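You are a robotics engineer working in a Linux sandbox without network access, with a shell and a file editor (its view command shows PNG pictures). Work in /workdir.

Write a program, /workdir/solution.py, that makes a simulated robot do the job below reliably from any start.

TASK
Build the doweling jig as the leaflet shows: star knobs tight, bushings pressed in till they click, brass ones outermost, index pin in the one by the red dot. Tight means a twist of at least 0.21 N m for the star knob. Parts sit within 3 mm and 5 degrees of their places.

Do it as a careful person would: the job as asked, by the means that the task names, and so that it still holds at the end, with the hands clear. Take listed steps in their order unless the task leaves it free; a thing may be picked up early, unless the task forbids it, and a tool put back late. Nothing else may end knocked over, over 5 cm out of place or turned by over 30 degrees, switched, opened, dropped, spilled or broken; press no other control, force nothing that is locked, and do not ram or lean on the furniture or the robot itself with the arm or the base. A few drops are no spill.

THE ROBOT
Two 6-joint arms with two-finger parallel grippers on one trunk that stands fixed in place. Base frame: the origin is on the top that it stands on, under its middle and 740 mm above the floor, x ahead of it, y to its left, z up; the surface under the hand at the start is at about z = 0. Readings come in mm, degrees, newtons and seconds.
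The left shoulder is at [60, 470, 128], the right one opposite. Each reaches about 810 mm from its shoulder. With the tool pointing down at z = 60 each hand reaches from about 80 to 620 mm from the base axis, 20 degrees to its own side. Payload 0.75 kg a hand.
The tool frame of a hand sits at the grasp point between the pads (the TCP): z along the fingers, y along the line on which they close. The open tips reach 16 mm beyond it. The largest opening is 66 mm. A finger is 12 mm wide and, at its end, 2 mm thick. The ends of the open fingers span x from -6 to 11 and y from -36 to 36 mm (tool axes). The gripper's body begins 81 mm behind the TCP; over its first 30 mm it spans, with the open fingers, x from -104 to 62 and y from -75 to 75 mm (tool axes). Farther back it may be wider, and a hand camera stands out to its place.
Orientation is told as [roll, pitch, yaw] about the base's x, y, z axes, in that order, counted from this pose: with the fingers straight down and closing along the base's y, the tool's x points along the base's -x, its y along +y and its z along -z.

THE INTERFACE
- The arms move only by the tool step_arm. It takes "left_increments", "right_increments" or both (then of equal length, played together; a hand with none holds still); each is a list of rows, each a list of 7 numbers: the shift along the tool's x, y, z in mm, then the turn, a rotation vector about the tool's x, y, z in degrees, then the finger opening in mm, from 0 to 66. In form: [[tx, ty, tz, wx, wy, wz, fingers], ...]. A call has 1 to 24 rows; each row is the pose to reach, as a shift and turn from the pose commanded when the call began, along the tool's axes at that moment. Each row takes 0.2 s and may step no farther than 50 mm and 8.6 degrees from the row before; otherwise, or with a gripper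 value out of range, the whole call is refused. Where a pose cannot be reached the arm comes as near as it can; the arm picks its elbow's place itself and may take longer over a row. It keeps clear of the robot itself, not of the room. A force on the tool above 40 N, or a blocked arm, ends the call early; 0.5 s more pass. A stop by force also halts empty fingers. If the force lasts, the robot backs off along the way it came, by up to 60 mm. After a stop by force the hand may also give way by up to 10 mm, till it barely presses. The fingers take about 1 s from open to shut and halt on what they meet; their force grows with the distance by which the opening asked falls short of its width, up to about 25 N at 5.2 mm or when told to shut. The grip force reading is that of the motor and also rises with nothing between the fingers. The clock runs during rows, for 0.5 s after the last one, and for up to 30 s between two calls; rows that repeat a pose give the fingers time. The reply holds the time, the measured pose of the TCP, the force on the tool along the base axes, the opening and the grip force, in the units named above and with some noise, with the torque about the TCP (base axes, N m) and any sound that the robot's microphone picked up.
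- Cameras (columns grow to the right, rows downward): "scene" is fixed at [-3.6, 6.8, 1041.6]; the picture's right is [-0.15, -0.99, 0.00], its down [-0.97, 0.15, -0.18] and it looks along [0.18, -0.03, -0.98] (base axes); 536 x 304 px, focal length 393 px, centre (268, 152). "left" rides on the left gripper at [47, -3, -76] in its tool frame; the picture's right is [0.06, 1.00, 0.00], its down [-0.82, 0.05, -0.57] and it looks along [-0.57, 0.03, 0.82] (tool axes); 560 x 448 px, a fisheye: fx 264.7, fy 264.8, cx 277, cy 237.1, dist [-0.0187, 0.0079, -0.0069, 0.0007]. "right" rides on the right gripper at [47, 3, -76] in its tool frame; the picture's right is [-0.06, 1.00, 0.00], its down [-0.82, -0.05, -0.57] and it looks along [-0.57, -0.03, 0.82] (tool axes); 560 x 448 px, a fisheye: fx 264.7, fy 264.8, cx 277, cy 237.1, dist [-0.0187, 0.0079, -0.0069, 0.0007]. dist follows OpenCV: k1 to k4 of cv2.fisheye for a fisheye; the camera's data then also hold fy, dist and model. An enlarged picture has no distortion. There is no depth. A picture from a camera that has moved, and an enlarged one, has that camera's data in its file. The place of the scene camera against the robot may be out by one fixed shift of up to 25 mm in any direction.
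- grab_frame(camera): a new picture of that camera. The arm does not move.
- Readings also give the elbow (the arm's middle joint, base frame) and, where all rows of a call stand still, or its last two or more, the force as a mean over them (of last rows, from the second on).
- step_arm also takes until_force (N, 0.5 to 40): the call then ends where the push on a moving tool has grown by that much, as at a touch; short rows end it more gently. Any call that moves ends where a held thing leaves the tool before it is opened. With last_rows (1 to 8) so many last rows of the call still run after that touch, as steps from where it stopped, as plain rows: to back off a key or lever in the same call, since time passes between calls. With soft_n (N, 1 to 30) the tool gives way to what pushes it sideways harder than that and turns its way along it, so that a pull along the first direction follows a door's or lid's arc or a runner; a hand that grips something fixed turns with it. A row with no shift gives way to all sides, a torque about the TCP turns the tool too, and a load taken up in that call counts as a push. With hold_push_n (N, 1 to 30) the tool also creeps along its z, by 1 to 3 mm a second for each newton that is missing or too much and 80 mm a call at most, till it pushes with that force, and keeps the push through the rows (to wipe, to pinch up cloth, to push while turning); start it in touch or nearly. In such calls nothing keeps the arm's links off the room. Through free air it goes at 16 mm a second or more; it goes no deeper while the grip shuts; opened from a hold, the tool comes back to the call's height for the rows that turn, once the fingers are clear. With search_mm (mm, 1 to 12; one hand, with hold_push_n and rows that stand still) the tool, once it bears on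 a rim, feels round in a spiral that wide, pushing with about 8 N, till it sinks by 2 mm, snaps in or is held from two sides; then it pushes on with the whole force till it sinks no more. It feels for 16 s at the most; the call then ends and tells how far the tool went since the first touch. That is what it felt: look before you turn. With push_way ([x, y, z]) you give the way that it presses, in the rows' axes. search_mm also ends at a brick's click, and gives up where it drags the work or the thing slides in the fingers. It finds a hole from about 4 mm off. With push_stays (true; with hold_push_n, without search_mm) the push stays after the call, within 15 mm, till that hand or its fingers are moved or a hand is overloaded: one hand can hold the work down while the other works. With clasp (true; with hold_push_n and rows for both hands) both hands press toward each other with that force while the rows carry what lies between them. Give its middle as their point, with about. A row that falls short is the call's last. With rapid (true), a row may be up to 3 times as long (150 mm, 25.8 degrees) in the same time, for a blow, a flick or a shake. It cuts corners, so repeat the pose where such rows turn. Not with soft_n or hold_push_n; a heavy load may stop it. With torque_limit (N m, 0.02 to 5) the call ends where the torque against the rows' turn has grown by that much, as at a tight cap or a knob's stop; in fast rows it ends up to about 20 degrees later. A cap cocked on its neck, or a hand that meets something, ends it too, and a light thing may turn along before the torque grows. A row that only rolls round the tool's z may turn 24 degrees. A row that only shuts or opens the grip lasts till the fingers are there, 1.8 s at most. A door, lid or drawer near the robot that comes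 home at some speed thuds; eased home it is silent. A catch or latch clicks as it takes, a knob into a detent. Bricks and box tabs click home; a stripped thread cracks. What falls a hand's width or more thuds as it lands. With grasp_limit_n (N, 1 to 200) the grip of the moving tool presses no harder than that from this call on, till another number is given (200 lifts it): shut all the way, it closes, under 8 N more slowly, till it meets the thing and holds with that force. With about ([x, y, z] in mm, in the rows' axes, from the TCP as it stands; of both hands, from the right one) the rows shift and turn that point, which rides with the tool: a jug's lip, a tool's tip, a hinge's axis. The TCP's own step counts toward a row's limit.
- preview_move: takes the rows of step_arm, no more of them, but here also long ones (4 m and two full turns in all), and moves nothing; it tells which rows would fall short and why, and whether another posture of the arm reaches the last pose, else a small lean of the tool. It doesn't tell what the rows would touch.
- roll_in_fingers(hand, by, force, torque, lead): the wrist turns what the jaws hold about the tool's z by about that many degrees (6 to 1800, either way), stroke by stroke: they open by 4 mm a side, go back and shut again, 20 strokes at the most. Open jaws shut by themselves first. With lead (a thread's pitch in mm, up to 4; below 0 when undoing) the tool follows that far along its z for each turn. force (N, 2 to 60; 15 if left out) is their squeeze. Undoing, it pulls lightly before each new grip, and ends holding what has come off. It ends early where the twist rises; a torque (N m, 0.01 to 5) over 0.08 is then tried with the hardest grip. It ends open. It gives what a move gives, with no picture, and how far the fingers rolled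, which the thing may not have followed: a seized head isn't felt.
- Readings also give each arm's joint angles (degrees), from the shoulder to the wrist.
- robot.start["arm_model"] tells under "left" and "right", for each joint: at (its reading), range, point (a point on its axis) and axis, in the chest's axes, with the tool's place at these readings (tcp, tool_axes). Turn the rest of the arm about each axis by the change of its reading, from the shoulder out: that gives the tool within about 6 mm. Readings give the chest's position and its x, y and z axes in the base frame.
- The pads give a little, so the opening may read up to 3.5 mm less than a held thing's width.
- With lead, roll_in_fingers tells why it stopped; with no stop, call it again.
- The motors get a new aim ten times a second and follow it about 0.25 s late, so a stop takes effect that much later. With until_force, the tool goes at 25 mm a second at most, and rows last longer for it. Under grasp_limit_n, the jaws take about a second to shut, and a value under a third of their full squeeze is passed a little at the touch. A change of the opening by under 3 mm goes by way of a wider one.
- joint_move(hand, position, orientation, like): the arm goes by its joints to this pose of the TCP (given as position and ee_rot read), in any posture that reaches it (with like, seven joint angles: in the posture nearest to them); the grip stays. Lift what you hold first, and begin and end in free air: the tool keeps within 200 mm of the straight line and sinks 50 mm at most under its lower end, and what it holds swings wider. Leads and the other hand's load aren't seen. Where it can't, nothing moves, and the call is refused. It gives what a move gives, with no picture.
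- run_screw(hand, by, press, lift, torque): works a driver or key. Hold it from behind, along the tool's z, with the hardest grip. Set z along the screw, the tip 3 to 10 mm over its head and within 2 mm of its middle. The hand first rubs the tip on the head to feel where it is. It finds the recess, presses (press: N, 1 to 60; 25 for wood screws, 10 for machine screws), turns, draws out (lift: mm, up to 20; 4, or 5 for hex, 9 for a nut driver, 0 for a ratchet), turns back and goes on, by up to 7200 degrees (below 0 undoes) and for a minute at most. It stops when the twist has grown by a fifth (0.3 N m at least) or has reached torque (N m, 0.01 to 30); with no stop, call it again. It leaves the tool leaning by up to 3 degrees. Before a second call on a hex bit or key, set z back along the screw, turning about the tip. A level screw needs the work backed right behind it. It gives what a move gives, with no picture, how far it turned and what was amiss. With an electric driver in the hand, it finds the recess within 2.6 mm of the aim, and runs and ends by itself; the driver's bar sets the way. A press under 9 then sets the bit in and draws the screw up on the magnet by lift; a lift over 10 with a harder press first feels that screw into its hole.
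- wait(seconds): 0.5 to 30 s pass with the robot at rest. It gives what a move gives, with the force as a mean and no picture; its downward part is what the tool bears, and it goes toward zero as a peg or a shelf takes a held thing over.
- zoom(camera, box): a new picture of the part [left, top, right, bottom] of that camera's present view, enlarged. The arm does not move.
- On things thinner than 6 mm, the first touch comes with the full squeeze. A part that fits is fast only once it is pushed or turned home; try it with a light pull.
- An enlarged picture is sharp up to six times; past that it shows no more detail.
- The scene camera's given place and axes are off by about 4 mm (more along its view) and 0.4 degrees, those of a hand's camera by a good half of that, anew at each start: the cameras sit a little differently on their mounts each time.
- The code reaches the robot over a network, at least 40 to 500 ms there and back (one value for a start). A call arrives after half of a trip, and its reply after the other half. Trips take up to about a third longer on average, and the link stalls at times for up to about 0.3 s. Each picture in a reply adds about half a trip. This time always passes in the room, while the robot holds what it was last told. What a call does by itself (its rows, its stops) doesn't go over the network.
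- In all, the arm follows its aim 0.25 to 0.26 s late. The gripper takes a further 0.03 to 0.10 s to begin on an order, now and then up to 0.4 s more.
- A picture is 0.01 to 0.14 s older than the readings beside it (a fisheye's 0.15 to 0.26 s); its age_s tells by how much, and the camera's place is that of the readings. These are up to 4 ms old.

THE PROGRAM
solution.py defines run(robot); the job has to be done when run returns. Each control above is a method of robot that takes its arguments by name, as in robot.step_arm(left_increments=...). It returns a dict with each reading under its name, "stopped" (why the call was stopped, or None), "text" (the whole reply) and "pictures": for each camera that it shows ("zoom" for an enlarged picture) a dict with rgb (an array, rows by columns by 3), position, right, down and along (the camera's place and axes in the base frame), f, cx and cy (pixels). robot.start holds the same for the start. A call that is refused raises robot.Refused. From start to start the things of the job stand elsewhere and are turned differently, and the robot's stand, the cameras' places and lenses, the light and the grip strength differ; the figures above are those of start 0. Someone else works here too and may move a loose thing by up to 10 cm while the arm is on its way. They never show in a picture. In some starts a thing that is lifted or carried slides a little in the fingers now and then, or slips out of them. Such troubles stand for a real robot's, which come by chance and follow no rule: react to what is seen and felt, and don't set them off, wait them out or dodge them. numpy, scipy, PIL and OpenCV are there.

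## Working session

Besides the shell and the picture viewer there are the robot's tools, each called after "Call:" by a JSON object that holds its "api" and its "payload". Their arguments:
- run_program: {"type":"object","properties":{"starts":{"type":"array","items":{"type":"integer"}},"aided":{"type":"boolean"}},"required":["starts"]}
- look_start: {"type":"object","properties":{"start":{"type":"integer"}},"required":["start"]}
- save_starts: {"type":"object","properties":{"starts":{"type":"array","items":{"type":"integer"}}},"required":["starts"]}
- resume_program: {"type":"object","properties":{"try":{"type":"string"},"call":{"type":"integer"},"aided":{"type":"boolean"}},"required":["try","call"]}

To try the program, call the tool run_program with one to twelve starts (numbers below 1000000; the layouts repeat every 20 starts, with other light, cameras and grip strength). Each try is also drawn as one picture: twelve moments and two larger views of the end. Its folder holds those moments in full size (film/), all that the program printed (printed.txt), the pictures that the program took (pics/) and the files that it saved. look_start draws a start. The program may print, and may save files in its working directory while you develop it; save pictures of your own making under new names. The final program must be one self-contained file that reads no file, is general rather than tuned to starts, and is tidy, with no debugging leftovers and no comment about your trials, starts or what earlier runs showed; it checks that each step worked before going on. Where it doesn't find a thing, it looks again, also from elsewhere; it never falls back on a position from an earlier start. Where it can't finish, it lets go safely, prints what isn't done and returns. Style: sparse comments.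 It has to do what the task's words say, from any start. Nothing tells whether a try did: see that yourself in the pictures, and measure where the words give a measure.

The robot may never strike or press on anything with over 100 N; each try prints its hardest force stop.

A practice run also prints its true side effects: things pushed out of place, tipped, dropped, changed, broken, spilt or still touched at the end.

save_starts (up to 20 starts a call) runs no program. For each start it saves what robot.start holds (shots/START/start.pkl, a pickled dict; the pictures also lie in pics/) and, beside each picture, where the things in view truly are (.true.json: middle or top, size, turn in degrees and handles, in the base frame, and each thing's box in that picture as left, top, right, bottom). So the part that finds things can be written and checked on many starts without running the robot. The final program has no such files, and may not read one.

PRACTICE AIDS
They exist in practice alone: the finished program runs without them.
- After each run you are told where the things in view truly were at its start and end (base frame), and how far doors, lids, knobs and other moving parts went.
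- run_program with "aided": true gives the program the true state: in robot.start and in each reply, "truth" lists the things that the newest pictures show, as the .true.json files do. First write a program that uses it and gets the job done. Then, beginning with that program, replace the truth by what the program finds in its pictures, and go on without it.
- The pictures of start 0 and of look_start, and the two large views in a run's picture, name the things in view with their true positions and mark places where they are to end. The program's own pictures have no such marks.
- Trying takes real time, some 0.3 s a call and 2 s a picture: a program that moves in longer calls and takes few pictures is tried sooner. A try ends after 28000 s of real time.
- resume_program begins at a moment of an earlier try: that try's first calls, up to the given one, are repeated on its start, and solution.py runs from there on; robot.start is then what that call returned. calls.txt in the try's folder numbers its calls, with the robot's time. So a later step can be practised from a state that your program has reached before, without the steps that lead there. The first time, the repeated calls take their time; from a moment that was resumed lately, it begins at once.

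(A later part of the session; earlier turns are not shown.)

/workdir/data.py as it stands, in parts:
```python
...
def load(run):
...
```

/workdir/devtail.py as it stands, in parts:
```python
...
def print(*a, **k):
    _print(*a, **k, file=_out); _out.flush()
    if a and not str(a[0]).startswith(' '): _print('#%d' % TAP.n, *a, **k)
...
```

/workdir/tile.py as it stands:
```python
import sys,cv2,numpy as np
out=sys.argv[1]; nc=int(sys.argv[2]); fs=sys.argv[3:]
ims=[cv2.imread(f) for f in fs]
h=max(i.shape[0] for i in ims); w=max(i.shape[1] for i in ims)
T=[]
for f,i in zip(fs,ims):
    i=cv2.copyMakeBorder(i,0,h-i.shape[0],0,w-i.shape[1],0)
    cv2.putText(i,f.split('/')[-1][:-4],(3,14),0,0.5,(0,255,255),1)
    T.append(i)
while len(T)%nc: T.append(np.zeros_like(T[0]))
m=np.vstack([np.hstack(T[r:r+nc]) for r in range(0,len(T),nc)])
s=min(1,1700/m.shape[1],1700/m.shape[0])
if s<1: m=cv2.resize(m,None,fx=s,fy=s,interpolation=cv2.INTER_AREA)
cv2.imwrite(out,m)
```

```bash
                snug = int(bool(arm.spin(deg, 13, lead=deg / 360 * PITCH, torque_limit=0.1)["stopped"]))
                print("   stroke", round(turned + roll - arm.roll(arm.T)), arm.T[:3, 3], "twist %.2f" % arm.twist, arm.force)
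                if snug:
                    arm.play([arm.q], push=5)
            turned += roll - arm.roll(arm.T)
        print("   tight after", round(turned))

    def fit_bushing(self, bushing, x):
        seat = pose([x, SEAT_Y - STUD_Y, PLATE_H + HEAD_H])
        self.locate(self.jig)
        arm = self.fetch(bushing, self.fence.T @ seat)
        goal, clicks = self.enter(arm, seat), self.clicks
        arm.go(goal(-9), 3, touching=True)
        for push in (6, 12, 20):
            if self.clicks == clicks:
                arm.go(goal(-BUSHING.entry), 2, push=push)
                report(arm, goal(-BUSHING.entry), FINGERTIP, "push %d" % push)
        arm.play([arm.q])
        self.leave(arm, seat, doubt([0.15, 0.15, 1.5], 0.5))
        print("   height %.1f" % (bushing.local[2, 3] - seat[2, 3]), "click", self.clicks - clicks)

    def fit_pin(self):
        seat = pose([BRASS_X[1], SEAT_Y - STUD_Y, PLATE_H + HEAD_H + PIN_HEAD_H])
        self.locate(self.jig)
        arm = self.fetch(self.pin, self.fence.T @ seat)
        goal = self.enter(arm, seat)
        arm.go(goal(-PIN.entry - 1), 3, touching=True)
        report(arm, goal(-PIN.entry), FINGERTIP, "down")
        self.leave(arm, seat, doubt([0.2, 0.2, 1.5], 0.7))
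        print("   height %.1f" % (self.pin.local[2, 3] - seat[2, 3]))

    # ---- the whole

    def recover(self):
        """Notes what has left the fingers and takes the hands up."""
        self.call("wait", seconds=1)
        for arm in self.arms:
            if arm.held and not arm.grips(arm.held.kind):
                part = arm.held
                self.let_go(arm)
                part.lose()
            if arm.T[2, 3] < 130:
                arm.rise(30, 8)

    def persist(self, step, *arguments):
        for left in reversed(range(TRIES)):
            try:
                return step(*arguments)
            except Trouble as trouble:
                if not left:
                    raise
                print(f"Trying again: {trouble}.")
                self.recover()

    def steps(self):
        studs = (STUD_X, -STUD_X)
        return ([("looking round", self.survey), ("fence", self.lay_fence), ("plate", self.fit_plate)]
                + [("washer", self.fit_washer, *pair) for pair in zip(self.washers, studs)]
                + [("star knob", self.fit_knob, *pair) for pair in zip(self.knobs, studs)]
                + [(part.name, self.fit_bushing, part, x) for part, x in zip(self.steel + self.brass, STEEL_X + BRASS_X)]
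                + [("index pin", self.fit_pin)])


def run(robot):
    job = Job(robot)
    steps = job.steps()
    try:
        while steps:
            job.persist(*steps[0][1:])
            steps.pop(0)
        print("The jig is built.")
    except Trouble as trouble:
        print(f"Stopped: {trouble}. Not done: {', '.join(step[0] for step in steps)}.")
    for arm in job.arms:
        job.park(arm)
E
cat > devtail.py <<'E'
# ---- development harness
import pickle, os, time, sys, traceback, copyreg, builtins
np.set_printoptions(suppress=True, linewidth=200, precision=1)
LOG = []; TAP = None; _out = open('detail.txt', 'w')
_print = builtins.print
def print(*a, **k):
    _print(*a, **k, file=_out); _out.flush()
    if a and not str(a[0]).startswith(' '): _print('#%d' % TAP.n, *a, **k)
class Tap:
    def __init__(s, robot):
        s.r = robot; s.start = robot.start; s.Refused = robot.Refused; s.n = 0; s.last = robot.start
    def __getattr__(s, name):
        if name.startswith('__'): raise AttributeError(name)
        def f(**k):
            s.n += 1
            r = getattr(s.r, name)(**k)
            e = {a: b for a, b in r.items() if a != 'pictures'}
            e['cams'] = {c: {a: b for a, b in p.items() if a != 'rgb'} for c, p in r.get('pictures', {}).items()}
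            LOG.append((name, k, e))
            if 'left_position' in r:
                s.last = r
                tail = [l for l in r['text'].split('chest axes')[-1].split('\n')[1:] if l.strip() and 'stops so far' not in l and not l.startswith('stopped')]
                if tail: print('  #%d %s: %s' % (s.n, name, ' | '.join(tail)[:300]))
            if r.get('stopped'): print('  #%d %s STOP: %s' % (s.n, name, r['stopped'][:120]))
            return r
        return f
_bf = best_fit
def best_fit(view, shape, T, cov, hidden, spread=None):
    fit = _bf(view, shape, T, cov, hidden, spread)
    view.__dict__.setdefault('fits', []).append(fit)
    return fit
def fitinfo(f): return 'none' if f is None else 'q%.2f n%d s%.0f' % (f.quality, f.count, f.surprise)
_match = Cell.match
def _m(self, view, part, *a, **k):
    cam = lambda: view.arm.camera(view.q).T
    before = inv(cam()) @ part.T; n = len(view.__dict__.get('fits', []))
    ok = _match(self, view, part, *a, **k)
    d = cam()[:3, :3] @ ((inv(cam()) @ part.T)[:3, 3] - before[:3, 3])
    if ok is not None: print('  #%d match %s %s' % (view.n, part.name, 'ok ' if ok else 'BAD'), ' / '.join(map(fitinfo, view.fits[n:])), d, *(['grip', part.local[:3, 3], 'tilt %.1f' % (180 - tilt_of(part.local))] if isinstance(part.parent, Arm) else []))
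    draw_fits(view)
    return ok
Cell.match = _m
_trial = Cell.trial
def _t(self, view, kind, *a, **k):
    f = _trial(self, view, kind, *a, **k); print('  #%d trial %s' % (view.n, kind.name), fitinfo(f)); draw_fits(view); return f
Cell.trial = _t
_pic = Cell.picture
def _p(self, *a, **k):
    v = _pic(self, *a, **k); v.n = TAP.n; return v
Cell.picture = _p
def draw_fits(v):
    im = v.rgb[:, :, ::-1].copy()
    for f in v.fits:
        if f is None or not f.count: continue
        for u, m in zip(v.project(apply(f.T, f.X)), f.met):
            cv2.circle(im, tuple(int(x) for x in np.round(u * 16)), 14, (0, 255, 0) if m > .5 else (0, 0, 255), -1, cv2.LINE_AA, 4)
    cv2.imwrite('fit%04d.jpg' % v.n, im)
def report(arm, T, tip, tag):
    d = apply(arm.T, tip) - apply(T, tip); print('  #%d' % TAP.n, tag, d, gap(T, arm.T)[3:] / DEG, 'F', arm.force, 'w', arm.opening)
class Pick(pickle.Pickler):
    def persistent_id(s, o):
        if isinstance(o, Tap): return 'robot'
        if isinstance(o, type) and globals().get(o.__name__) is o and o.__module__ == Cell.__module__: return 'class ' + o.__name__
        if isinstance(o, (Shape, Kind)):
            for k, v in globals().items():
                if v is o: return 'class ' + k
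                if isinstance(v, Kind) and v.shape is o: return 'shape ' + k
class Unpick(pickle.Unpickler):
    def persistent_load(s, p): return TAP if p == 'robot' else globals()[p[6:]] if p[:5] == 'class' else globals()[p[6:]].shape
def checkpoint(obj, tag):
    with open('ck_%s.pkl' % tag, 'wb') as f:
        p = Pick(f); p.dispatch_table = {c: (lambda o: (copyreg._reconstructor, (type(o), object, None), o.__dict__)) for c in globals().values() if isinstance(c, type) and c.__module__ == Cell.__module__}
        p.dump((TAP.n, obj))
def restore(path):
    n, obj = Unpick(open(path, 'rb')).load(); TAP.n = n
    return obj
RESUME = None; UNTIL = 99
_persist, _recover, _init, _steps, _run = Job.persist, Job.recover, Job.__init__, Job.steps, run
def _ps(self, step, *a):
    self.stepno = getattr(self, 'stepno', -1) + 1
    if self.stepno >= UNTIL: raise Trouble('dev stop')
    checkpoint(self, str(TAP.n)); print(' == step %d %s call %d t %.0f' % (self.stepno, step.__name__, TAP.n, TAP.last['t']))
    r = _persist(self, step, *a)
    if self.stepno == 0: print('  found', [(p.name[:7], p.T[:3, 3].round().astype(int).tolist()) if p.known else (p.name, None) for p in self.parts], 'wall', self.wall, 'leaflets', [(T[:2, 3], round(yaw_of(T))) for s, T in self.fixtures[3:]])
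    return r
def _rc(self):
    checkpoint(self, '%d_r' % TAP.n); _recover(self)
def _in(self, robot):
    if not RESUME: return _init(self, robot)
    old = restore(RESUME); self.__dict__ = old.__dict__
    for arm in self.arms: arm.cell = self
    self.first = self.stepno; self.stepno -= 1
    if RESUME.endswith('_r.pkl'): _recover(self)
Job.persist, Job.recover, Job.__init__ = _ps, _rc, _in
Job.steps = lambda self: _steps(self)[getattr(self, 'first', 0):]
def run(robot):
    global TAP
    TAP = Tap(robot); t0 = time.time()
    LOG.append(('start', {}, {a: b for a, b in robot.start.items() if a != 'pictures'}))
    LOG[0][2]['cams0'] = {c: {a: b for a, b in p.items() if a != 'rgb'} for c, p in robot.start.get('pictures', {}).items()}
    try:
        _run(TAP)
    except Exception:
        print(traceback.format_exc()[-900:])
    finally:
        pickle.dump(LOG, open('log.pkl', 'wb'))
        print('sim %.0f s' % TAP.last.get('t', 0), 'real %.0f s' % (time.time() - t0), 'cpu %.0f s' % time.process_time())
E
cat > build.py <<'E'
import glob,sys
parts=[open(f).read() for f in sorted(glob.glob('/workdir/src/[a-z]_*.py'))]
if sys.argv[1:]:
    parts.append('\n\n'+open('/workdir/devtail.py').read())
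    for a in sys.argv[2:]: parts.append('\n'+(open(a).read() if a.endswith('.py') else a)+'\n')
open('/workdir/solution.py','w').write(''.join(parts))
compile(''.join(parts),'solution.py','exec')
E
python build.py dev; cat > t1.py <<'E'
import pickle,numpy as np
exec(open('solution.py').read().split('# ---- development')[0])
class R: start=pickle.load(open('shots/0/start.pkl','rb'))
j=Job(R)
for arm in j.arms:
    for p,h,l in (((250,0,60),0,(0,0)),((200,np.sign(arm.shoulder[1])*300,100),50,(0,20)),((300,100,100),-30,(30,0))):
        T=pose(p,turn(np.r_[l,0]*DEG)@yawed(h)@TOOL_DOWN)
        try: q=arm.solve(T,arm.q); print(arm.side,(q/DEG).round(1),arm.posture(T),arm.roll(T),arm.slack(T))
        except Trouble as e: print(e,arm.slack(T))
E
python t1.py
```

```text
left [68.  34.4 71.6  0.  74.1 67.9] (array([141.94300097, 267.4965521 , 342.07563171]), np.float64(523.8580532930653), np.float64(74.0825504866096), np.float64(-68.00342929007708)) 68.00342929007707 72.14194670693473
left [ 39.2  -9.9 129.1  12.9  76.9  84.5] (array([ 65.40006837, 465.77056967, 433.82343813]), np.float64(312.7560310814718), np.float64(76.92742321742489), np.float64(-84.56005481510441)) 100.5641599261661 129.21773034772534
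left [ 63.   38.3  62.1 -13.7 106.5  32.2] (array([165.81643729, 262.98567933, 326.75236618]), np.float64(547.2533736416219), np.float64(106.44322499553935), np.float64(-32.20224276618807)) 27.04856426543003 40.67032501338194
right [68.  34.3 71.6  0.  74.1 67.9] (array([ 141.91913392, -267.44180605,  342.22212544]), np.float64(523.6785846299235), np.float64(74.05345461914017), np.float64(67.99496074729619)) -67.99496074729619 72.32141537007647
right [ 39.2 -10.  129.1  12.8  77.  -15.5] (array([  65.30575934, -465.65260711,  433.82620837]), np.float64(312.6473012482829), np.float64(76.93323701335446), np.float64(-15.468953757545604)) -0.5310864872174363 27.247392892622315
right [62.9 38.3 62.  16.5 53.6 86.2] (array([ 165.81643729, -262.78567933,  326.75236618]), np.float64(547.2533736416219), np.float64(53.614120925891335), np.float64(86.24809389425394)) -97.17129003437117 48.74662635837808
```

```bash
cd /workdir; python build.py dev; wc -l solution.py; ls src
```

```text
1797 solution.py
a_geom.py
b_shapes.py
c_view.py
d_belief.py
e_arm.py
f_cell.py
g_search.py
h_move.py
i_find.py
j_job.py
```

Call:
{"api": "run_program", "payload": {"starts": [12,20,24]}}

```text
start 12: the program ran to its end; ended at 176 s after 84 calls; force stops 0; side effects: none; picture: runs/014_start12/film.png
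truly, at the start (base frame, mm): beech jig fence middle [246.0, 57.0, 26.0], turned -87.0 degrees; drilled jig plate middle [357.0, 307.0, 16.0], turned -86.0 degrees; index pin middle [407.0, -295.0, 24.0], turned 108.0 degrees; thick washer middle [240.0, 305.0, 24.0], turned -90.0 degrees; thick washer middle [240.0, 255.0, 24.0], turned -90.0 degrees; brass drill bushing middle [323.0, -181.0, 35.0], turned -81.0 degrees; steel drill bushing middle [272.0, -189.0, 35.0], turned -81.0 degrees; steel drill bushing middle [294.0, -337.0, 35.0], turned -81.0 degrees; steel drill bushing middle [331.0, -231.0, 35.0], turned -81.0 degrees; steel drill bushing middle [287.0, -288.0, 35.0], turned -81.0 degrees; brass drill bushing middle [279.0, -238.0, 35.0], turned -81.0 degrees; star knob middle [202.0, -248.0, 12.0], turned 129.0 degrees; star knob middle [127.0, -293.0, 12.0], turned 125.0 degrees; bushing block middle [309.0, -259.0, 18.0], turned -81.0 degrees; leaflet middle [578.0, 45.0, 133.0], turned -101.0 degrees
truly, at the end (base frame, mm): beech jig fence middle [246.0, -43.0, 26.0], turned -159.0 degrees; drilled jig plate middle [250.0, -53.0, 36.0], turned 21.0 degrees; index pin middle [407.0, -295.0, 24.0], turned 108.0 degrees; thick washer middle [240.0, 305.0, 24.0], turned -90.0 degrees; thick washer middle [240.0, 255.0, 24.0], turned -90.0 degrees; brass drill bushing middle [323.0, -181.0, 35.0], turned -81.0 degrees; steel drill bushing middle [272.0, -189.0, 35.0], turned -81.0 degrees; steel drill bushing middle [294.0, -337.0, 35.0], turned -81.0 degrees; steel drill bushing middle [331.0, -231.0, 35.0], turned -81.0 degrees; steel drill bushing middle [287.0, -288.0, 35.0], turned -81.0 degrees; brass drill bushing middle [279.0,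 -238.0, 35.0], turned -81.0 degrees; star knob middle [202.0, -248.0, 12.0], turned 129.0 degrees; star knob middle [127.0, -293.0, 12.0], turned 125.0 degrees; bushing block middle [309.0, -259.0, 18.0], turned -81.0 degrees; small primed panel middle [320.0, 750.0, 78.0], turned -90.0 degrees; small primed panel middle [389.0, 750.0, 78.0], turned -90.0 degrees
#77 Trying again: no hand can take the washer to its place.
#79 Trying again: no hand can take the washer to its place.
#81 Trying again: no hand can take the washer to its place.
#82 Trying again: no hand can take the washer to its place.
#83 Stopped: no hand can take the washer to its place. Not done: washer, washer, star knob, star knob, steel bushing, steel bushing, steel bushing, steel bushing, brass bushing, brass bushing, index pin.
#84 sim 176 s real 216 s cpu 18 s

start 20: the program ran to its end; ended at 439 s after 199 calls; force stops 5, the hardest at 40 N; side effects: none; picture: runs/014_start20/film.png
truly, at the start (base frame, mm): beech jig fence middle [263.0, 62.0, 26.0], turned -167.0 degrees; drilled jig plate middle [339.0, 330.0, 14.0], turned 75.0 degrees; index pin middle [330.0, -181.0, 24.0], turned 144.0 degrees; thick washer middle [190.0, 255.0, 24.0], turned -90.0 degrees; thick washer middle [190.0, 205.0, 24.0], turned -90.0 degrees; brass drill bushing middle [239.0, -205.0, 35.0], turned -89.0 degrees; steel drill bushing middle [187.0, -205.0, 35.0], turned -89.0 degrees; steel drill bushing middle [189.0, -355.0, 35.0], turned -89.0 degrees; steel drill bushing middle [240.0, -255.0, 35.0], turned -89.0 degrees; steel drill bushing middle [189.0, -305.0, 35.0], turned -89.0 degrees; brass drill bushing middle [188.0, -255.0, 35.0], turned -89.0 degrees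; star knob middle [91.0, -52.0, 12.0], turned 47.0 degrees; star knob middle [7.0, -277.0, 12.0], turned -88.0 degrees; leaflet middle [540.0, 86.0, 133.0], turned -97.0 degrees; bushing block middle [214.0, -280.0, 18.0], turned -89.0 degrees
truly, at the end (base frame, mm): beech jig fence middle [227.0, -57.0, 26.0], turned 19.0 degrees; drilled jig plate middle [230.0, -68.0, 36.0], turned 19.0 degrees; index pin middle [330.0, -181.0, 24.0], turned 144.0 degrees; thick washer middle [190.0, 255.0, 24.0], turned -90.0 degrees; thick washer middle [190.0, 205.0, 24.0], turned -90.0 degrees; brass drill bushing middle [239.0, -205.0, 35.0], turned -89.0 degrees; steel drill bushing middle [187.0, -205.0, 35.0], turned -89.0 degrees; steel drill bushing middle [189.0, -355.0, 35.0], turned -89.0 degrees; steel drill bushing middle [240.0, -255.0, 35.0], turned -89.0 degrees; steel drill bushing middle [189.0, -305.0, 35.0], turned -89.0 degrees; brass drill bushing middle [188.0, -255.0, 35.0], turned -89.0 degrees; star knob middle [91.0, -52.0, 12.0], turned 47.0 degrees; star knob middle [7.0, -277.0, 12.0], turned -88.0 degrees; bushing block middle [214.0, -280.0, 18.0], turned -89.0 degrees; small primed panel middle [339.0, 700.0, 78.0], turned -90.0 degrees; small primed panel middle [270.0, 700.0, 78.0], turned -90.0 degrees
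#125 Trying again: the right arm stopped in row 5 (right hand): the force on the tool passed its limit at 40 N (the readings are from after the stop); the commanded pose is now the measured one.
#143 Trying again: the right arm stopped in row 16 (right hand): the force on the tool passed its limit at 40 N (the readings are from after the stop); the commanded pose is now the measured one.
#161 Trying again: the right arm stopped in row 16 (right hand): the force on the tool passed its limit at 40 N (the readings are from after the stop); the commanded pose is now the measured one.
#181 Trying again: the right arm stopped in row 5 (right hand): the force on the tool passed its limit at 40 N (the readings are from after the stop); the commanded pose is now the measured one.
#198 Stopped: the right arm stopped in row 16 (right hand): the force on the tool passed its limit at 40 N (the readings are from after the stop); the commanded pose is now the measured one. Not done: washer, washer, star knob, star knob, steel bushing, steel bushing, steel bushing, steel bushing, brass bushing, brass bushing, index pin.
#199 sim 439 s real 519 s cpu 37 s

start 24: the program ran to its end; ended at 221 s after 105 calls; force stops 0; side effects: none; picture: runs/014_start24/film.png
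truly, at the start (base frame, mm): beech jig fence middle [191.0, 17.0, 26.0], turned -112.0 degrees; drilled jig plate middle [287.0, 370.0, 13.0], turned -77.0 degrees; index pin middle [329.0, -264.0, 24.0], turned -19.0 degrees; thick washer middle [140.0, 305.0, 24.0], turned -90.0 degrees; thick washer middle [140.0, 255.0, 24.0], turned -90.0 degrees; brass drill bushing middle [240.0, -160.0, 35.0], turned -89.0 degrees; steel drill bushing middle [188.0, -160.0, 35.0], turned -89.0 degrees; steel drill bushing middle [189.0, -310.0, 35.0], turned -89.0 degrees; steel drill bushing middle [240.0, -210.0, 35.0], turned -89.0 degrees; steel drill bushing middle [189.0, -260.0, 35.0], turned -89.0 degrees; brass drill bushing middle [188.0, -210.0, 35.0], turned -89.0 degrees; star knob middle [65.0, -129.0, 12.0], turned -166.0 degrees; star knob middle [92.0, -262.0, 12.0], turned -144.0 degrees; leaflet middle [448.0, -4.0, 133.0], turned -95.0 degrees; bushing block middle [214.0, -235.0, 18.0], turned -89.0 degrees
truly, at the end (base frame, mm): beech jig fence middle [199.0, -38.0, 26.0], turned -151.0 degrees; drilled jig plate middle [193.0, -28.0, 36.0], turned -151.0 degrees; index pin middle [329.0, -264.0, 24.0], turned -19.0 degrees; thick washer middle [140.0, 305.0, 24.0], turned -90.0 degrees; thick washer middle [140.0, 255.0, 24.0], turned -90.0 degrees; brass drill bushing middle [240.0, -160.0, 35.0], turned -89.0 degrees; steel drill bushing middle [188.0, -160.0, 35.0], turned -89.0 degrees; steel drill bushing middle [189.0, -310.0, 35.0], turned -89.0 degrees; steel drill bushing middle [240.0, -210.0, 35.0], turned -89.0 degrees; steel drill bushing middle [189.0, -260.0, 35.0], turned -89.0 degrees; brass drill bushing middle [188.0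, -210.0, 35.0], turned -89.0 degrees; star knob middle [65.0, -129.0, 12.0], turned -166.0 degrees; star knob middle [92.0, -262.0, 12.0], turned -144.0 degrees; bushing block middle [214.0, -235.0, 18.0], turned -89.0 degrees; small primed panel middle [289.0, 750.0, 78.0], turned -90.0 degrees; small primed panel middle [220.0, 750.0, 78.0], turned -90.0 degrees
#97 Trying again: no hand can take the washer to its place.
#99 Trying again: no hand can take the washer to its place.
#101 Trying again: no hand can take the washer to its place.
#102 Trying again: no hand can take the washer to its place.
#103 Stopped: no hand can take the washer to its place. Not done: washer, washer, star knob, star knob, steel bushing, steel bushing, steel bushing, steel bushing, brass bushing, brass bushing, index pin.
#105 sim 221 s real 269 s cpu 23 s
```

```bash
cd /workdir; cut -c1-200 runs/014_start12/detail.txt | grep -v "match \(bush\|fence\|plate\).* ok .*XXX" | awk 'NR>30' | head -90; echo; grep -n "site\|found\|pockets" runs/014_start2[04]/detail.txt | cut -c1-700
```

```text
  #21 match bushing block ok  q1.00 n32 s2 [ 0.5 -0.2  1. ]
  #21 match fence BAD q0.71 n87 s0 [0. 0. 0.]
  #21 match plate ok  q0.94 n171 s0 [-0.2 -0.1 -0.1]
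  #19 match bushing block ok  q0.95 n41 s2 [ 0.1 -0.5  0.6]
  #19 match fence ok  q0.97 n91 s1 [ 0.  -0.3 -0.2]
  #19 match plate ok  q0.94 n50 s4 [-0.2 -0.3  0.1]
  #17 match plate ok  q0.89 n124 s0 [-0.1 -0.  -0.2]
  #13 match bushing block ok  q1.00 n49 s0 [ 0.3 -0.3 -0. ]
  #13 match fence ok  q1.00 n62 s1 [0.1 0.3 0.1]
  #11 match fence ok  q0.97 n79 s1 [-0.9  0.3 -0.3]
  #9 match bushing block ok  q1.00 n36 s0 [ 0.2 -0.2  0.1]
  #9 match fence ok  q0.97 n62 s1 [0.2 0.1 0.1]
  #9 match plate ok  q0.90 n60 s0 [-0.1  0.1 -0.1]
  #7 match bushing block ok  q1.00 n66 s1 [-0.6  0.   0.4]
  #7 match fence ok  q1.00 n51 s2 [-0.3  0.1  0.4]
  #7 match plate BAD q0.84 n25 s0 [0. 0. 0.]
  #5 match bushing block ok  q0.96 n83 s1 [-0.1 -0.2  0.3]
  #5 match fence ok  q0.95 n95 s0 [0.  0.1 0. ]
  #5 match plate BAD q0.78 n27 s0 [0. 0. 0.]
  #3 match bushing block ok  q1.00 n28 s0 [ 0.  -0.1  0.2]
  #29 trial washer stand q1.00 n100 s1
  #29 trial washer q0.77 n77 s1
  #29 trial washer q0.83 n82 s1
  #33 match bushing block ok  q1.00 n96 s0 [ 0.1 -0.3 -0.3]
  #34 match bushing block ok  q1.00 n119 s0 [0.  0.  0.1]
  #34 trial bushing q0.26 n43 s2
  #34 trial bushing q0.70 n44 s0
  #34 trial bushing q0.24 n44 s3
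  #34 trial bushing q0.81 n42 s0
  #34 trial bushing q0.80 n44 s0
  #34 trial bushing q0.64 n44 s1
  #34 trial bushing q0.81 n43 s0
  #34 trial bushing q0.70 n43 s1
   pockets [(0.81, 0.25), (0.81, -0.02), (0.8, 0.02), (0.7, 0.03), (0.7, -0.02), (0.64, -0.01)]
  #36 trial index pin q1.00 n65 s0
  #38 trial star knob q0.23 n217 s7
  #38 trial star knob q0.82 n208 s20
  #38 trial star knob q0.81 n208 s16
  #40 trial star knob q0.72 n178 s20
  #40 trial star knob q0.73 n177 s18
  #40 trial star knob q0.72 n177 s11
  found [('bushing', [303, -265, 36]), ('fence', [242, 52, 30]), ('plate', [355, 300, 23]), ('washer ', [239, 274, 10]), ('index p', [401, -301, 47]), ('washer', [238, 248, 26]), ('washer', [239, 299,
 == step 1 lay_fence call 40 t 90
   site 9004 [242. -48.] 20 cost 48 low 76 high 141 left 561 right 539
  #42 match fence ok  q0.93 n184 s0 [ 0.  -0.1 -0.2]
  #49 match fence ok  q0.91 n219 s1 [0.3 0.6 0.2] grip [ 4.4 -0.  -4.4] tilt 1.1
  #51 match fence ok  q0.85 n219 s1 / q0.87 n221 s0 [ 0.2  0.1 -0. ] grip [ 4.3 -0.  -4.4] tilt 0.8
  #56 match fence ok  q0.95 n174 s1 [-0.5 -0.5 -0.2]
 == step 2 fit_plate call 56 t 120
  #59 match plate ok  q1.00 n234 s7 [1.3 0.5 0.9]
  #66 match plate ok  q1.00 n271 s3 [-0.8  1.1 -0. ] grip [ 4.6 -0.1  5.1] tilt 0.9
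  #68 match fence ok  q0.86 n79 s0 / q0.86 n79 s0 [-0.   0.1 -0.1]
  #69 match plate ok  q0.99 n271 s0 [-0. -0. -0.] grip [ 4.6 -0.1  5.1] tilt 1.0
  #72 match plate ok  q0.98 n271 s0 [ 0.  0. -0.] grip [ 4.6 -0.1  5.1] tilt 1.0
  #72 aimed [ 0.  -0.6  5.1] [ 0.4  0.1 -0.1] F [  8.6 -27.3  -1.7] w 57.6
  #73 dipped [-0.  -0.8 -2.8] [-0.   0.1 -0. ] F [ 1.7 -3.1  3.6] w 57.6
  #74 down [0.2 0.  0.6] [ 0.1  0.  -0.1] F [-1.3  1.3  3.9] w 57.6
  #77 match plate ok  q0.99 n226 s0 [-0.1 -0.3  0.2]
 == step 3 fit_washer call 77 t 158
Trying again: no hand can take the washer to its place.
Trying again: no hand can take the washer to its place.
Trying again: no hand can take the washer to its place.
Trying again: no hand can take the washer to its place.
Stopped: no hand can take the washer to its place. Not done: washer, washer, star knob, star knob, steel bushing, steel bushing, steel bushing, steel bushing, brass bushing, brass bushing, index pin.
sim 176 s real 216 s cpu 18 s

runs/014_start20/detail.txt:67:   pockets [(0.91, -0.0), (0.86, 0.01), (0.81, -0.0), (0.8, 0.0), (0.77, 0.28), (0.68, 0.02)]
runs/014_start20/detail.txt:87:  found [('bushing', [215, -280, 36]), ('fence', [276, 69, 30]), ('plate', [346, 338, 21]), ('washer stand', None), ('index pin', None), ('washer', None), ('washer', None), ('star kn', [8, -282, 24]), ('star knob', None), ('steel b', [192, -356, 45]), ('steel b', [190, -306, 45]), ('steel b', [186, -206, 45]), ('steel b', [188, -256, 45]), ('brass b', [240, -254, 45]), ('brass b', [238, -204, 45])] wall -614.0 leaflets [(array([468., 784.]), 2), (array([448., 108.]), -10)]
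runs/014_start20/detail.txt:89:   site 9004 [242. -48.] 20 cost 50 low 45 high 138 left 561 right 539
runs/014_start24/detail.txt:70:   pockets [(0.93, -0.0), (0.88, 0.0), (0.86, 0.0), (0.84, 0.28), (0.8, 0.03), (0.73, 0.0)]
runs/014_start24/detail.txt:90:  found [('bushing', [218, -234, 36]), ('fence', [193, 17, 30]), ('plate', [289, 371, 20]), ('washer ', [142, 280, 10]), ('index p', [333, -263, 47]), ('washer', [142, 255, 26]), ('washer', [142, 305, 26]), ('star kn', [96, -262, 24]), ('star knob', None), ('steel b', [193, -310, 45]), ('steel b', [191, -160, 45]), ('steel b', [192, -260, 45]), ('steel b', [192, -210, 45]), ('brass b', [244, -209, 45]), ('brass b', [243, -159, 45])] wall -572.0 leaflets [(array([360.,  12.]), -6), (array([424., 772.]), 2)]
runs/014_start24/detail.txt:92:   site 4199 [202. -40.] -150 cost 65 low 36 high 121 left 566 right 538
```

View /workdir/runs/014_start20/film.png

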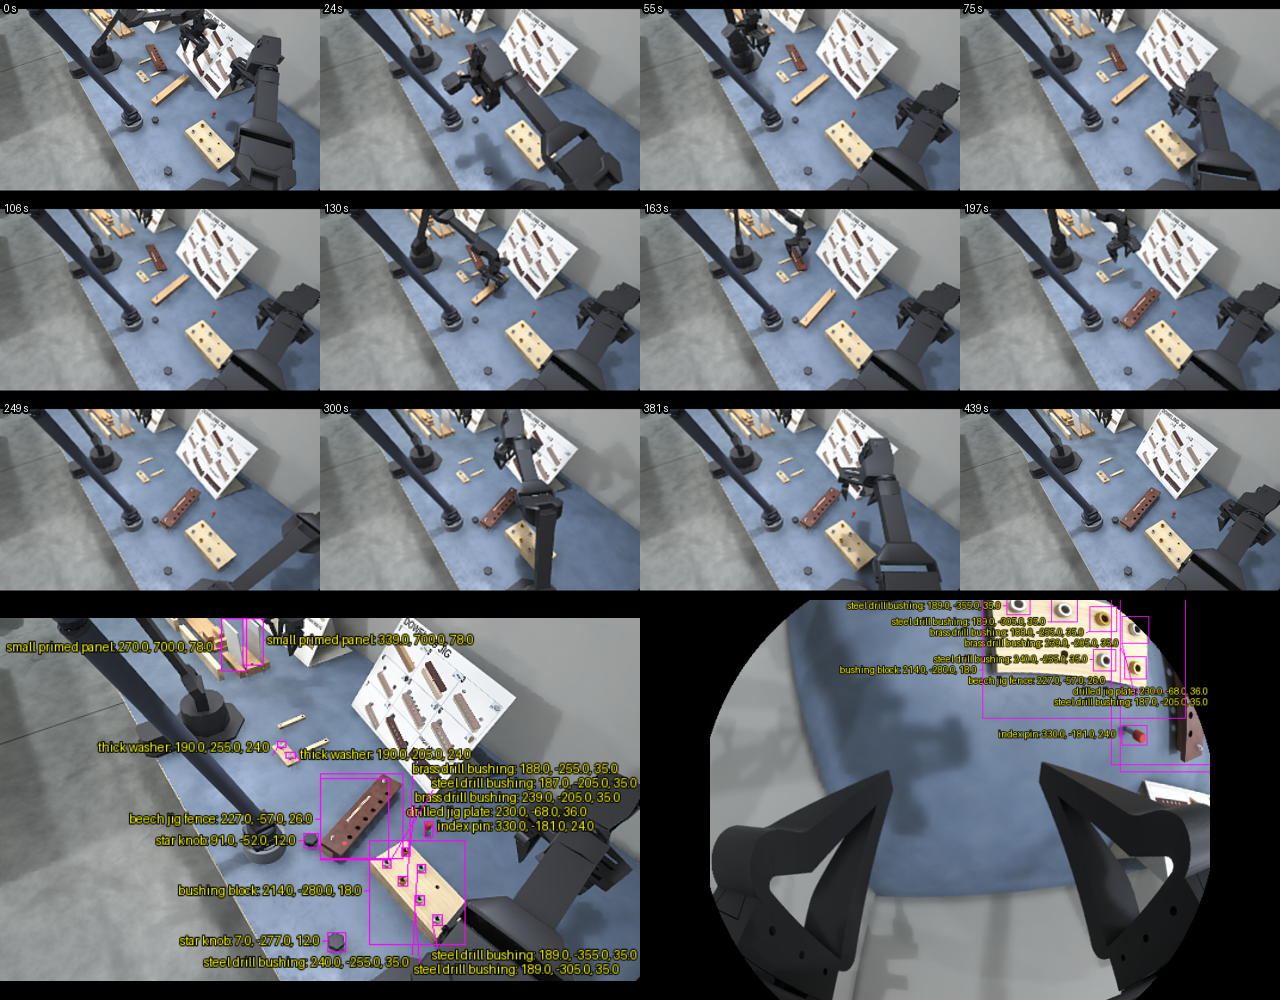

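```bash
cd /workdir; sed -n 1,86p runs/014_start20/detail.txt | cut -c1-90 | awk '{printf "%s |", $0} NR%3==0{print ""}' | sed 's/  */ /g'; cat > stops.py <<'E'
import pickle,sys,numpy as np
for run in sys.argv[1:]:
    L=pickle.load(open(f'runs/{run}/log.pkl','rb'))
    for i,(n,k,e) in enumerate(L):
        if e.get('stopped') and 'torque' not in e['stopped']:
            s='left' if 'left_increments' in k else 'right'; p=next(x[2] for x in L[i-1::-1] if 'left_position' in x[2])
            print(i,s,e['stopped'][:60],'from',p[s+'_position'],'at',e[s+'_position'],e[s+'_ee_rot'],'q',e[s+'_joint angles'],'elbow',e[s+'_elbow'],'F',e[s+'_contact_force'])
E
python stops.py 014_start20
```

```text
 == step 0 survey call 0 t 0 | #5 trial bushing block q0.97 n96 s1 | #5 trial fence q0.80 n54 s3 |
 #7 match bushing block ok q1.00 n77 s6 [ 6. 6.1 -0.2] | #7 trial fence q0.96 n54 s0 | #9 match bushing block ok q1.00 n43 s0 [0.2 0.4 0.4] |
 #9 match fence ok q0.92 n73 s4 [-3.7 1. 1. ] | #11 match bushing block ok q0.98 n54 s4 [0.8 1.5 0.6] | #11 match fence BAD q0.84 n37 s8 [0. 0. 0.] |
 #13 match bushing block ok q1.00 n66 s0 [ 0.4 0.4 -0. ] | #13 match fence ok q0.92 n57 s5 [ 2. 1.3 -0.1] | #17 trial plate q0.93 n116 s4 |
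 #17 trial plate q0.68 n126 s2 | #19 match bushing block BAD q0.81 n53 s3 [0. 0. 0.] | #19 match fence ok q0.98 n96 s5 [-23.5 -19.1 2.4] |
 #19 match plate ok q0.92 n38 s4 [-0. -1.7 4.1] | #21 match fence ok q1.00 n74 s1 [0.1 1.2 0.4] | #21 match plate ok q0.94 n171 s3 [ 1.6 1.8 -0.5] |
 #23 match bushing block BAD q0.59 n63 s5 [0. 0. 0.] | #23 match fence ok q0.98 n101 s1 [ 1.3 -0.5 0.5] | #23 match plate ok q0.89 n53 s2 [ 1.4 -0. 0. ] |
 #25 match bushing block BAD q0.56 n30 s14 [0. 0. 0.] | #25 match fence ok q0.98 n45 s1 [ 0. -1.1 1.2] | #27 match bushing block BAD q0.59 n42 s2 [0. 0. 0.] |
 #27 match fence ok q0.98 n82 s0 [ 0.1 -0.4 0.2] | #27 match plate BAD q0.78 n72 s0 [0. 0. 0.] | #27 match bushing block BAD q0.58 n44 s1 [0. 0. 0.] |
 #27 match fence ok q0.98 n82 s0 [ 0.1 -0.4 0.2] | #27 match plate BAD q0.78 n72 s0 [0. 0. 0.] | #25 match bushing block BAD q0.42 n37 s7 [0. 0. 0.] |
 #25 match fence ok q0.98 n45 s0 [-0.1 0.2 0.2] | #23 match bushing block BAD q0.57 n63 s7 [0. 0. 0.] | #23 match fence ok q0.98 n101 s0 [ 0.1 0.2 -0.1] |
 #23 match plate ok q0.89 n53 s1 [ 0.8 -0. -0.1] | #21 match fence ok q0.99 n72 s0 [ 0. -0.3 0.5] | #21 match plate ok q0.94 n171 s0 [-0. 0.2 -0.1] |
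 #19 match bushing block BAD q0.48 n47 s8 [0. 0. 0.] | #19 match fence ok q0.99 n96 s1 [-0.1 0.4 -0.3] | #19 match plate ok q0.90 n39 s2 [-0.4 -0. -0.2] |
 #17 match plate ok q0.93 n116 s1 [-0.3 -0. -0.1] | #13 match bushing block ok q1.00 n66 s0 [ 0.1 0.3 -0. ] | #13 match fence ok q0.90 n58 s1 [ 0. 0.3 -0.5] |
 #11 match bushing block ok q0.98 n54 s2 [-0.3 0.7 0. ] | #11 match fence BAD q0.78 n37 s11 [0. 0. 0.] | #9 match bushing block ok q1.00 n43 s0 [-0.1 -0.1 0.2] |
 #9 match fence ok q0.89 n72 s1 [-0.4 0.3 0.3] | #9 match plate BAD q0.50 n43 s1 [0. 0. 0.] | #7 match bushing block ok q1.00 n77 s4 [-0.2 -0.1 0.1] |
 #7 match fence ok q0.93 n55 s2 [ 0.1 -0.4 -0.5] | #7 match plate BAD q0.29 n28 s1 [0. 0. 0.] | #5 match bushing block ok q0.97 n97 s1 [ 0.1 -0.3 0.1] |
 #5 match fence BAD q0.70 n48 s0 [0. 0. 0.] | #3 match bushing block ok q0.90 n59 s4 [0.3 0. 0.8] | #29 trial washer stand q0.58 n94 s3 |
 #31 trial washer stand q0.54 n83 s1 | #33 trial washer stand q0.47 n82 s0 | #36 match bushing block ok q1.00 n96 s3 [-0.9 -0.2 -0.6] |
 #37 match bushing block ok q1.00 n126 s2 [-0.1 0.1 -0.3] | #37 trial bushing q0.28 n44 s3 | #37 trial bushing q0.91 n44 s0 |
 #37 trial bushing q0.32 n44 s5 | #37 trial bushing q0.81 n42 s0 | #37 trial bushing q0.68 n44 s0 |
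 #37 trial bushing q0.86 n42 s0 | #37 trial bushing q0.77 n44 s0 | #37 trial bushing q0.80 n44 s0 |
 pockets [(0.91, -0.0), (0.86, 0.01), (0.81, -0.0), (0.8, 0.0), (0.77, 0.28), (0.68, 0.0 | #39 trial index pin q0.21 n80 s3 | #41 trial star knob q0.77 n143 s20 |
 #41 trial star knob q0.77 n143 s25 | #41 trial star knob q0.35 n149 s8 | #44 trial star knob q0.28 n154 s2 |
 #44 trial star knob q0.28 n166 s1 | #44 trial star knob q0.30 n156 s1 | #47 trial star knob q0.14 n185 s1 |
 #47 trial star knob q0.18 n188 s8 | #47 trial star knob q0.17 n188 s4 | #50 trial star knob q0.23 n196 s1 |
 #50 trial star knob q0.23 n183 s2 | #50 trial star knob q0.24 n191 s0 | #52 trial star knob q0.32 n173 s7 |
 #52 trial star knob q0.33 n174 s5 | #52 trial star knob q0.32 n174 s6 | #54 trial star knob q0.30 n142 s5 |
 #54 trial star knob q0.29 n140 s3 | #54 trial star knob q0.30 n139 s2 |125 right stopped in row 5 (right hand): the force on the tool passed  from [655.8, -481.7, 148.6] at [656.8, -478.1, 148.3] [9.4, 8.8, -141.1] q [-0.2, 45.8, 0.0, 34.8, -1.8, 86.6, 141.5] elbow [317.1, -470.8, 293.9] F [-23.8, 0.1, -7.7]
143 right stopped in row 16 (right hand): the force on the tool passed from [296.6, -406.9, 290.8] at [655.5, -478.2, 153.2] [9.0, 8.5, -138.5] q [-0.4, 46.3, 0.0, 32.9, -1.0, 88.4, 138.6] elbow [318.2, -472.1, 292.1] F [-6.0, 0.2, -4.9]
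161 right stopped in row 16 (right hand): the force on the tool passed from [297.2, -405.0, 289.8] at [655.4, -478.2, 150.4] [9.1, 8.6, -138.3] q [-0.4, 45.8, 0.0, 34.3, -1.1, 87.3, 138.4] elbow [317.1, -472.1, 294.0] F [15.2, 0.5, 10.8]
181 right stopped in row 5 (right hand): the force on the tool passed  from [655.8, -485.7, 147.1] at [658.1, -478.7, 147.4] [10.1, 9.3, -142.0] q [-0.1, 45.1, 0.0, 36.5, -2.2, 84.9, 142.6] elbow [315.1, -470.0, 298.0] F [16.6, 1.0, 8.6]
198 right stopped in row 16 (right hand): the force on the tool passed from [294.7, -405.6, 294.3] at [655.1, -474.6, 150.3] [9.0, 8.5, -137.7] q [-0.1, 45.8, 0.0, 34.5, -1.0, 87.3, 138.2] elbow [317.2, -469.9, 295.0] F [14.6, 0.4, 10.2]
```

```bash
cd /workdir; r=runs/014_start20; python tile.py view/a.png 3 $r/fit00{05,07,09,11,13,19,29,37,39}.jpg
```

```text
(no output)
```

View /workdir/view/a.png

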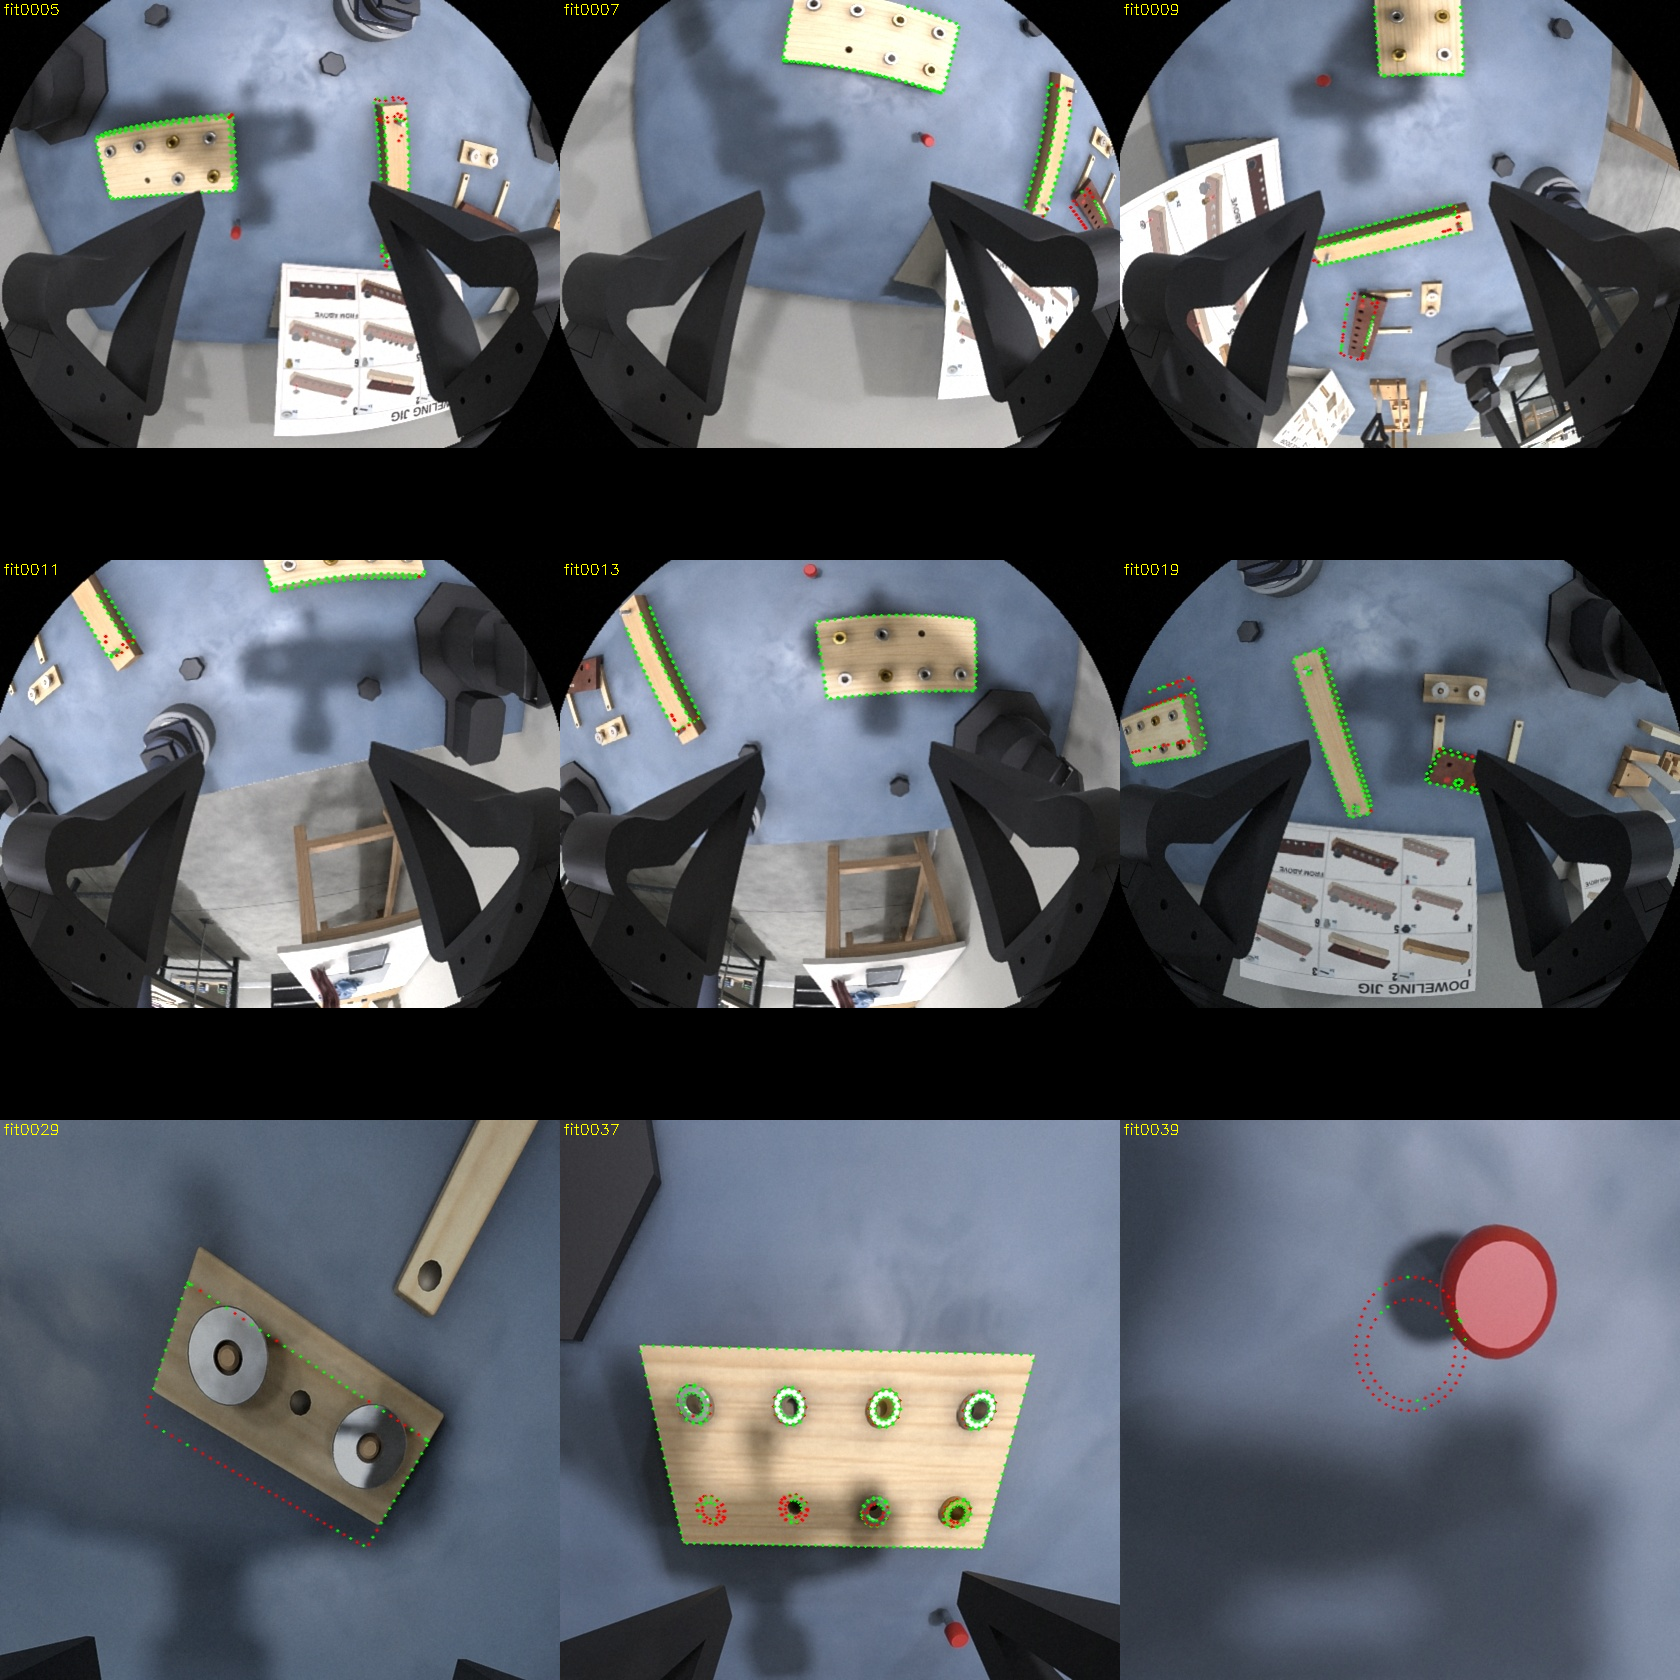

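```bash
cd /workdir; python tile.py view/a.png 3 runs/014_start12/fit00{38,40,34}.jpg runs/014_start20/fit0041.jpg runs/014_start20/fit0044.jpg runs/014_start24/fit0044.jpg; grep -n "knob" runs/014_start24/detail.txt | cut -c1-60 | head -20
```

```text
72:  #38 trial star knob q0.20 n213 s7
73:  #38 trial star knob q0.17 n213 s4
74:  #38 trial star knob q0.28 n214 s7
75:  #41 trial star knob q0.32 n183 s2
76:  #41 trial star knob q0.28 n187 s2
77:  #41 trial star knob q0.33 n182 s3
78:  #43 trial star knob q0.31 n159 s3
79:  #43 trial star knob q0.37 n157 s3
80:  #43 trial star knob q0.33 n160 s5
81:  #45 trial star knob q0.35 n183 s2
82:  #45 trial star knob q0.34 n185 s1
83:  #45 trial star knob q0.32 n188 s1
84:  #48 trial star knob q0.61 n175 s13
85:  #48 trial star knob q0.61 n177 s16
86:  #48 trial star knob q0.32 n177 s10
87:  #51 trial star knob q0.28 n176 s2
88:  #51 trial star knob q0.37 n163 s7
89:  #51 trial star knob q0.32 n172 s5
90:  found [('bushing', [218, -234, 36]), ('fence', [193, 17
112:Stopped: no hand can take the washer to its place. Not d[ WARN:0@0.019] global loadsave.cpp:275 findDecoder imread_('runs/014_start24/fit0044.jpg'): can't open/read file: check file path/integrity
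Traceback (most recent call last):
  File "/workdir/tile.py", line 4, in <module>
    h=max(i.shape[0] for i in ims); w=max(i.shape[1] for i in ims)
  File "/workdir/tile.py", line 4, in <genexpr>
    h=max(i.shape[0] for i in ims); w=max(i.shape[1] for i in ims)
          ^^^^^^^
AttributeError: 'NoneType' object has no attribute 'shape'
```

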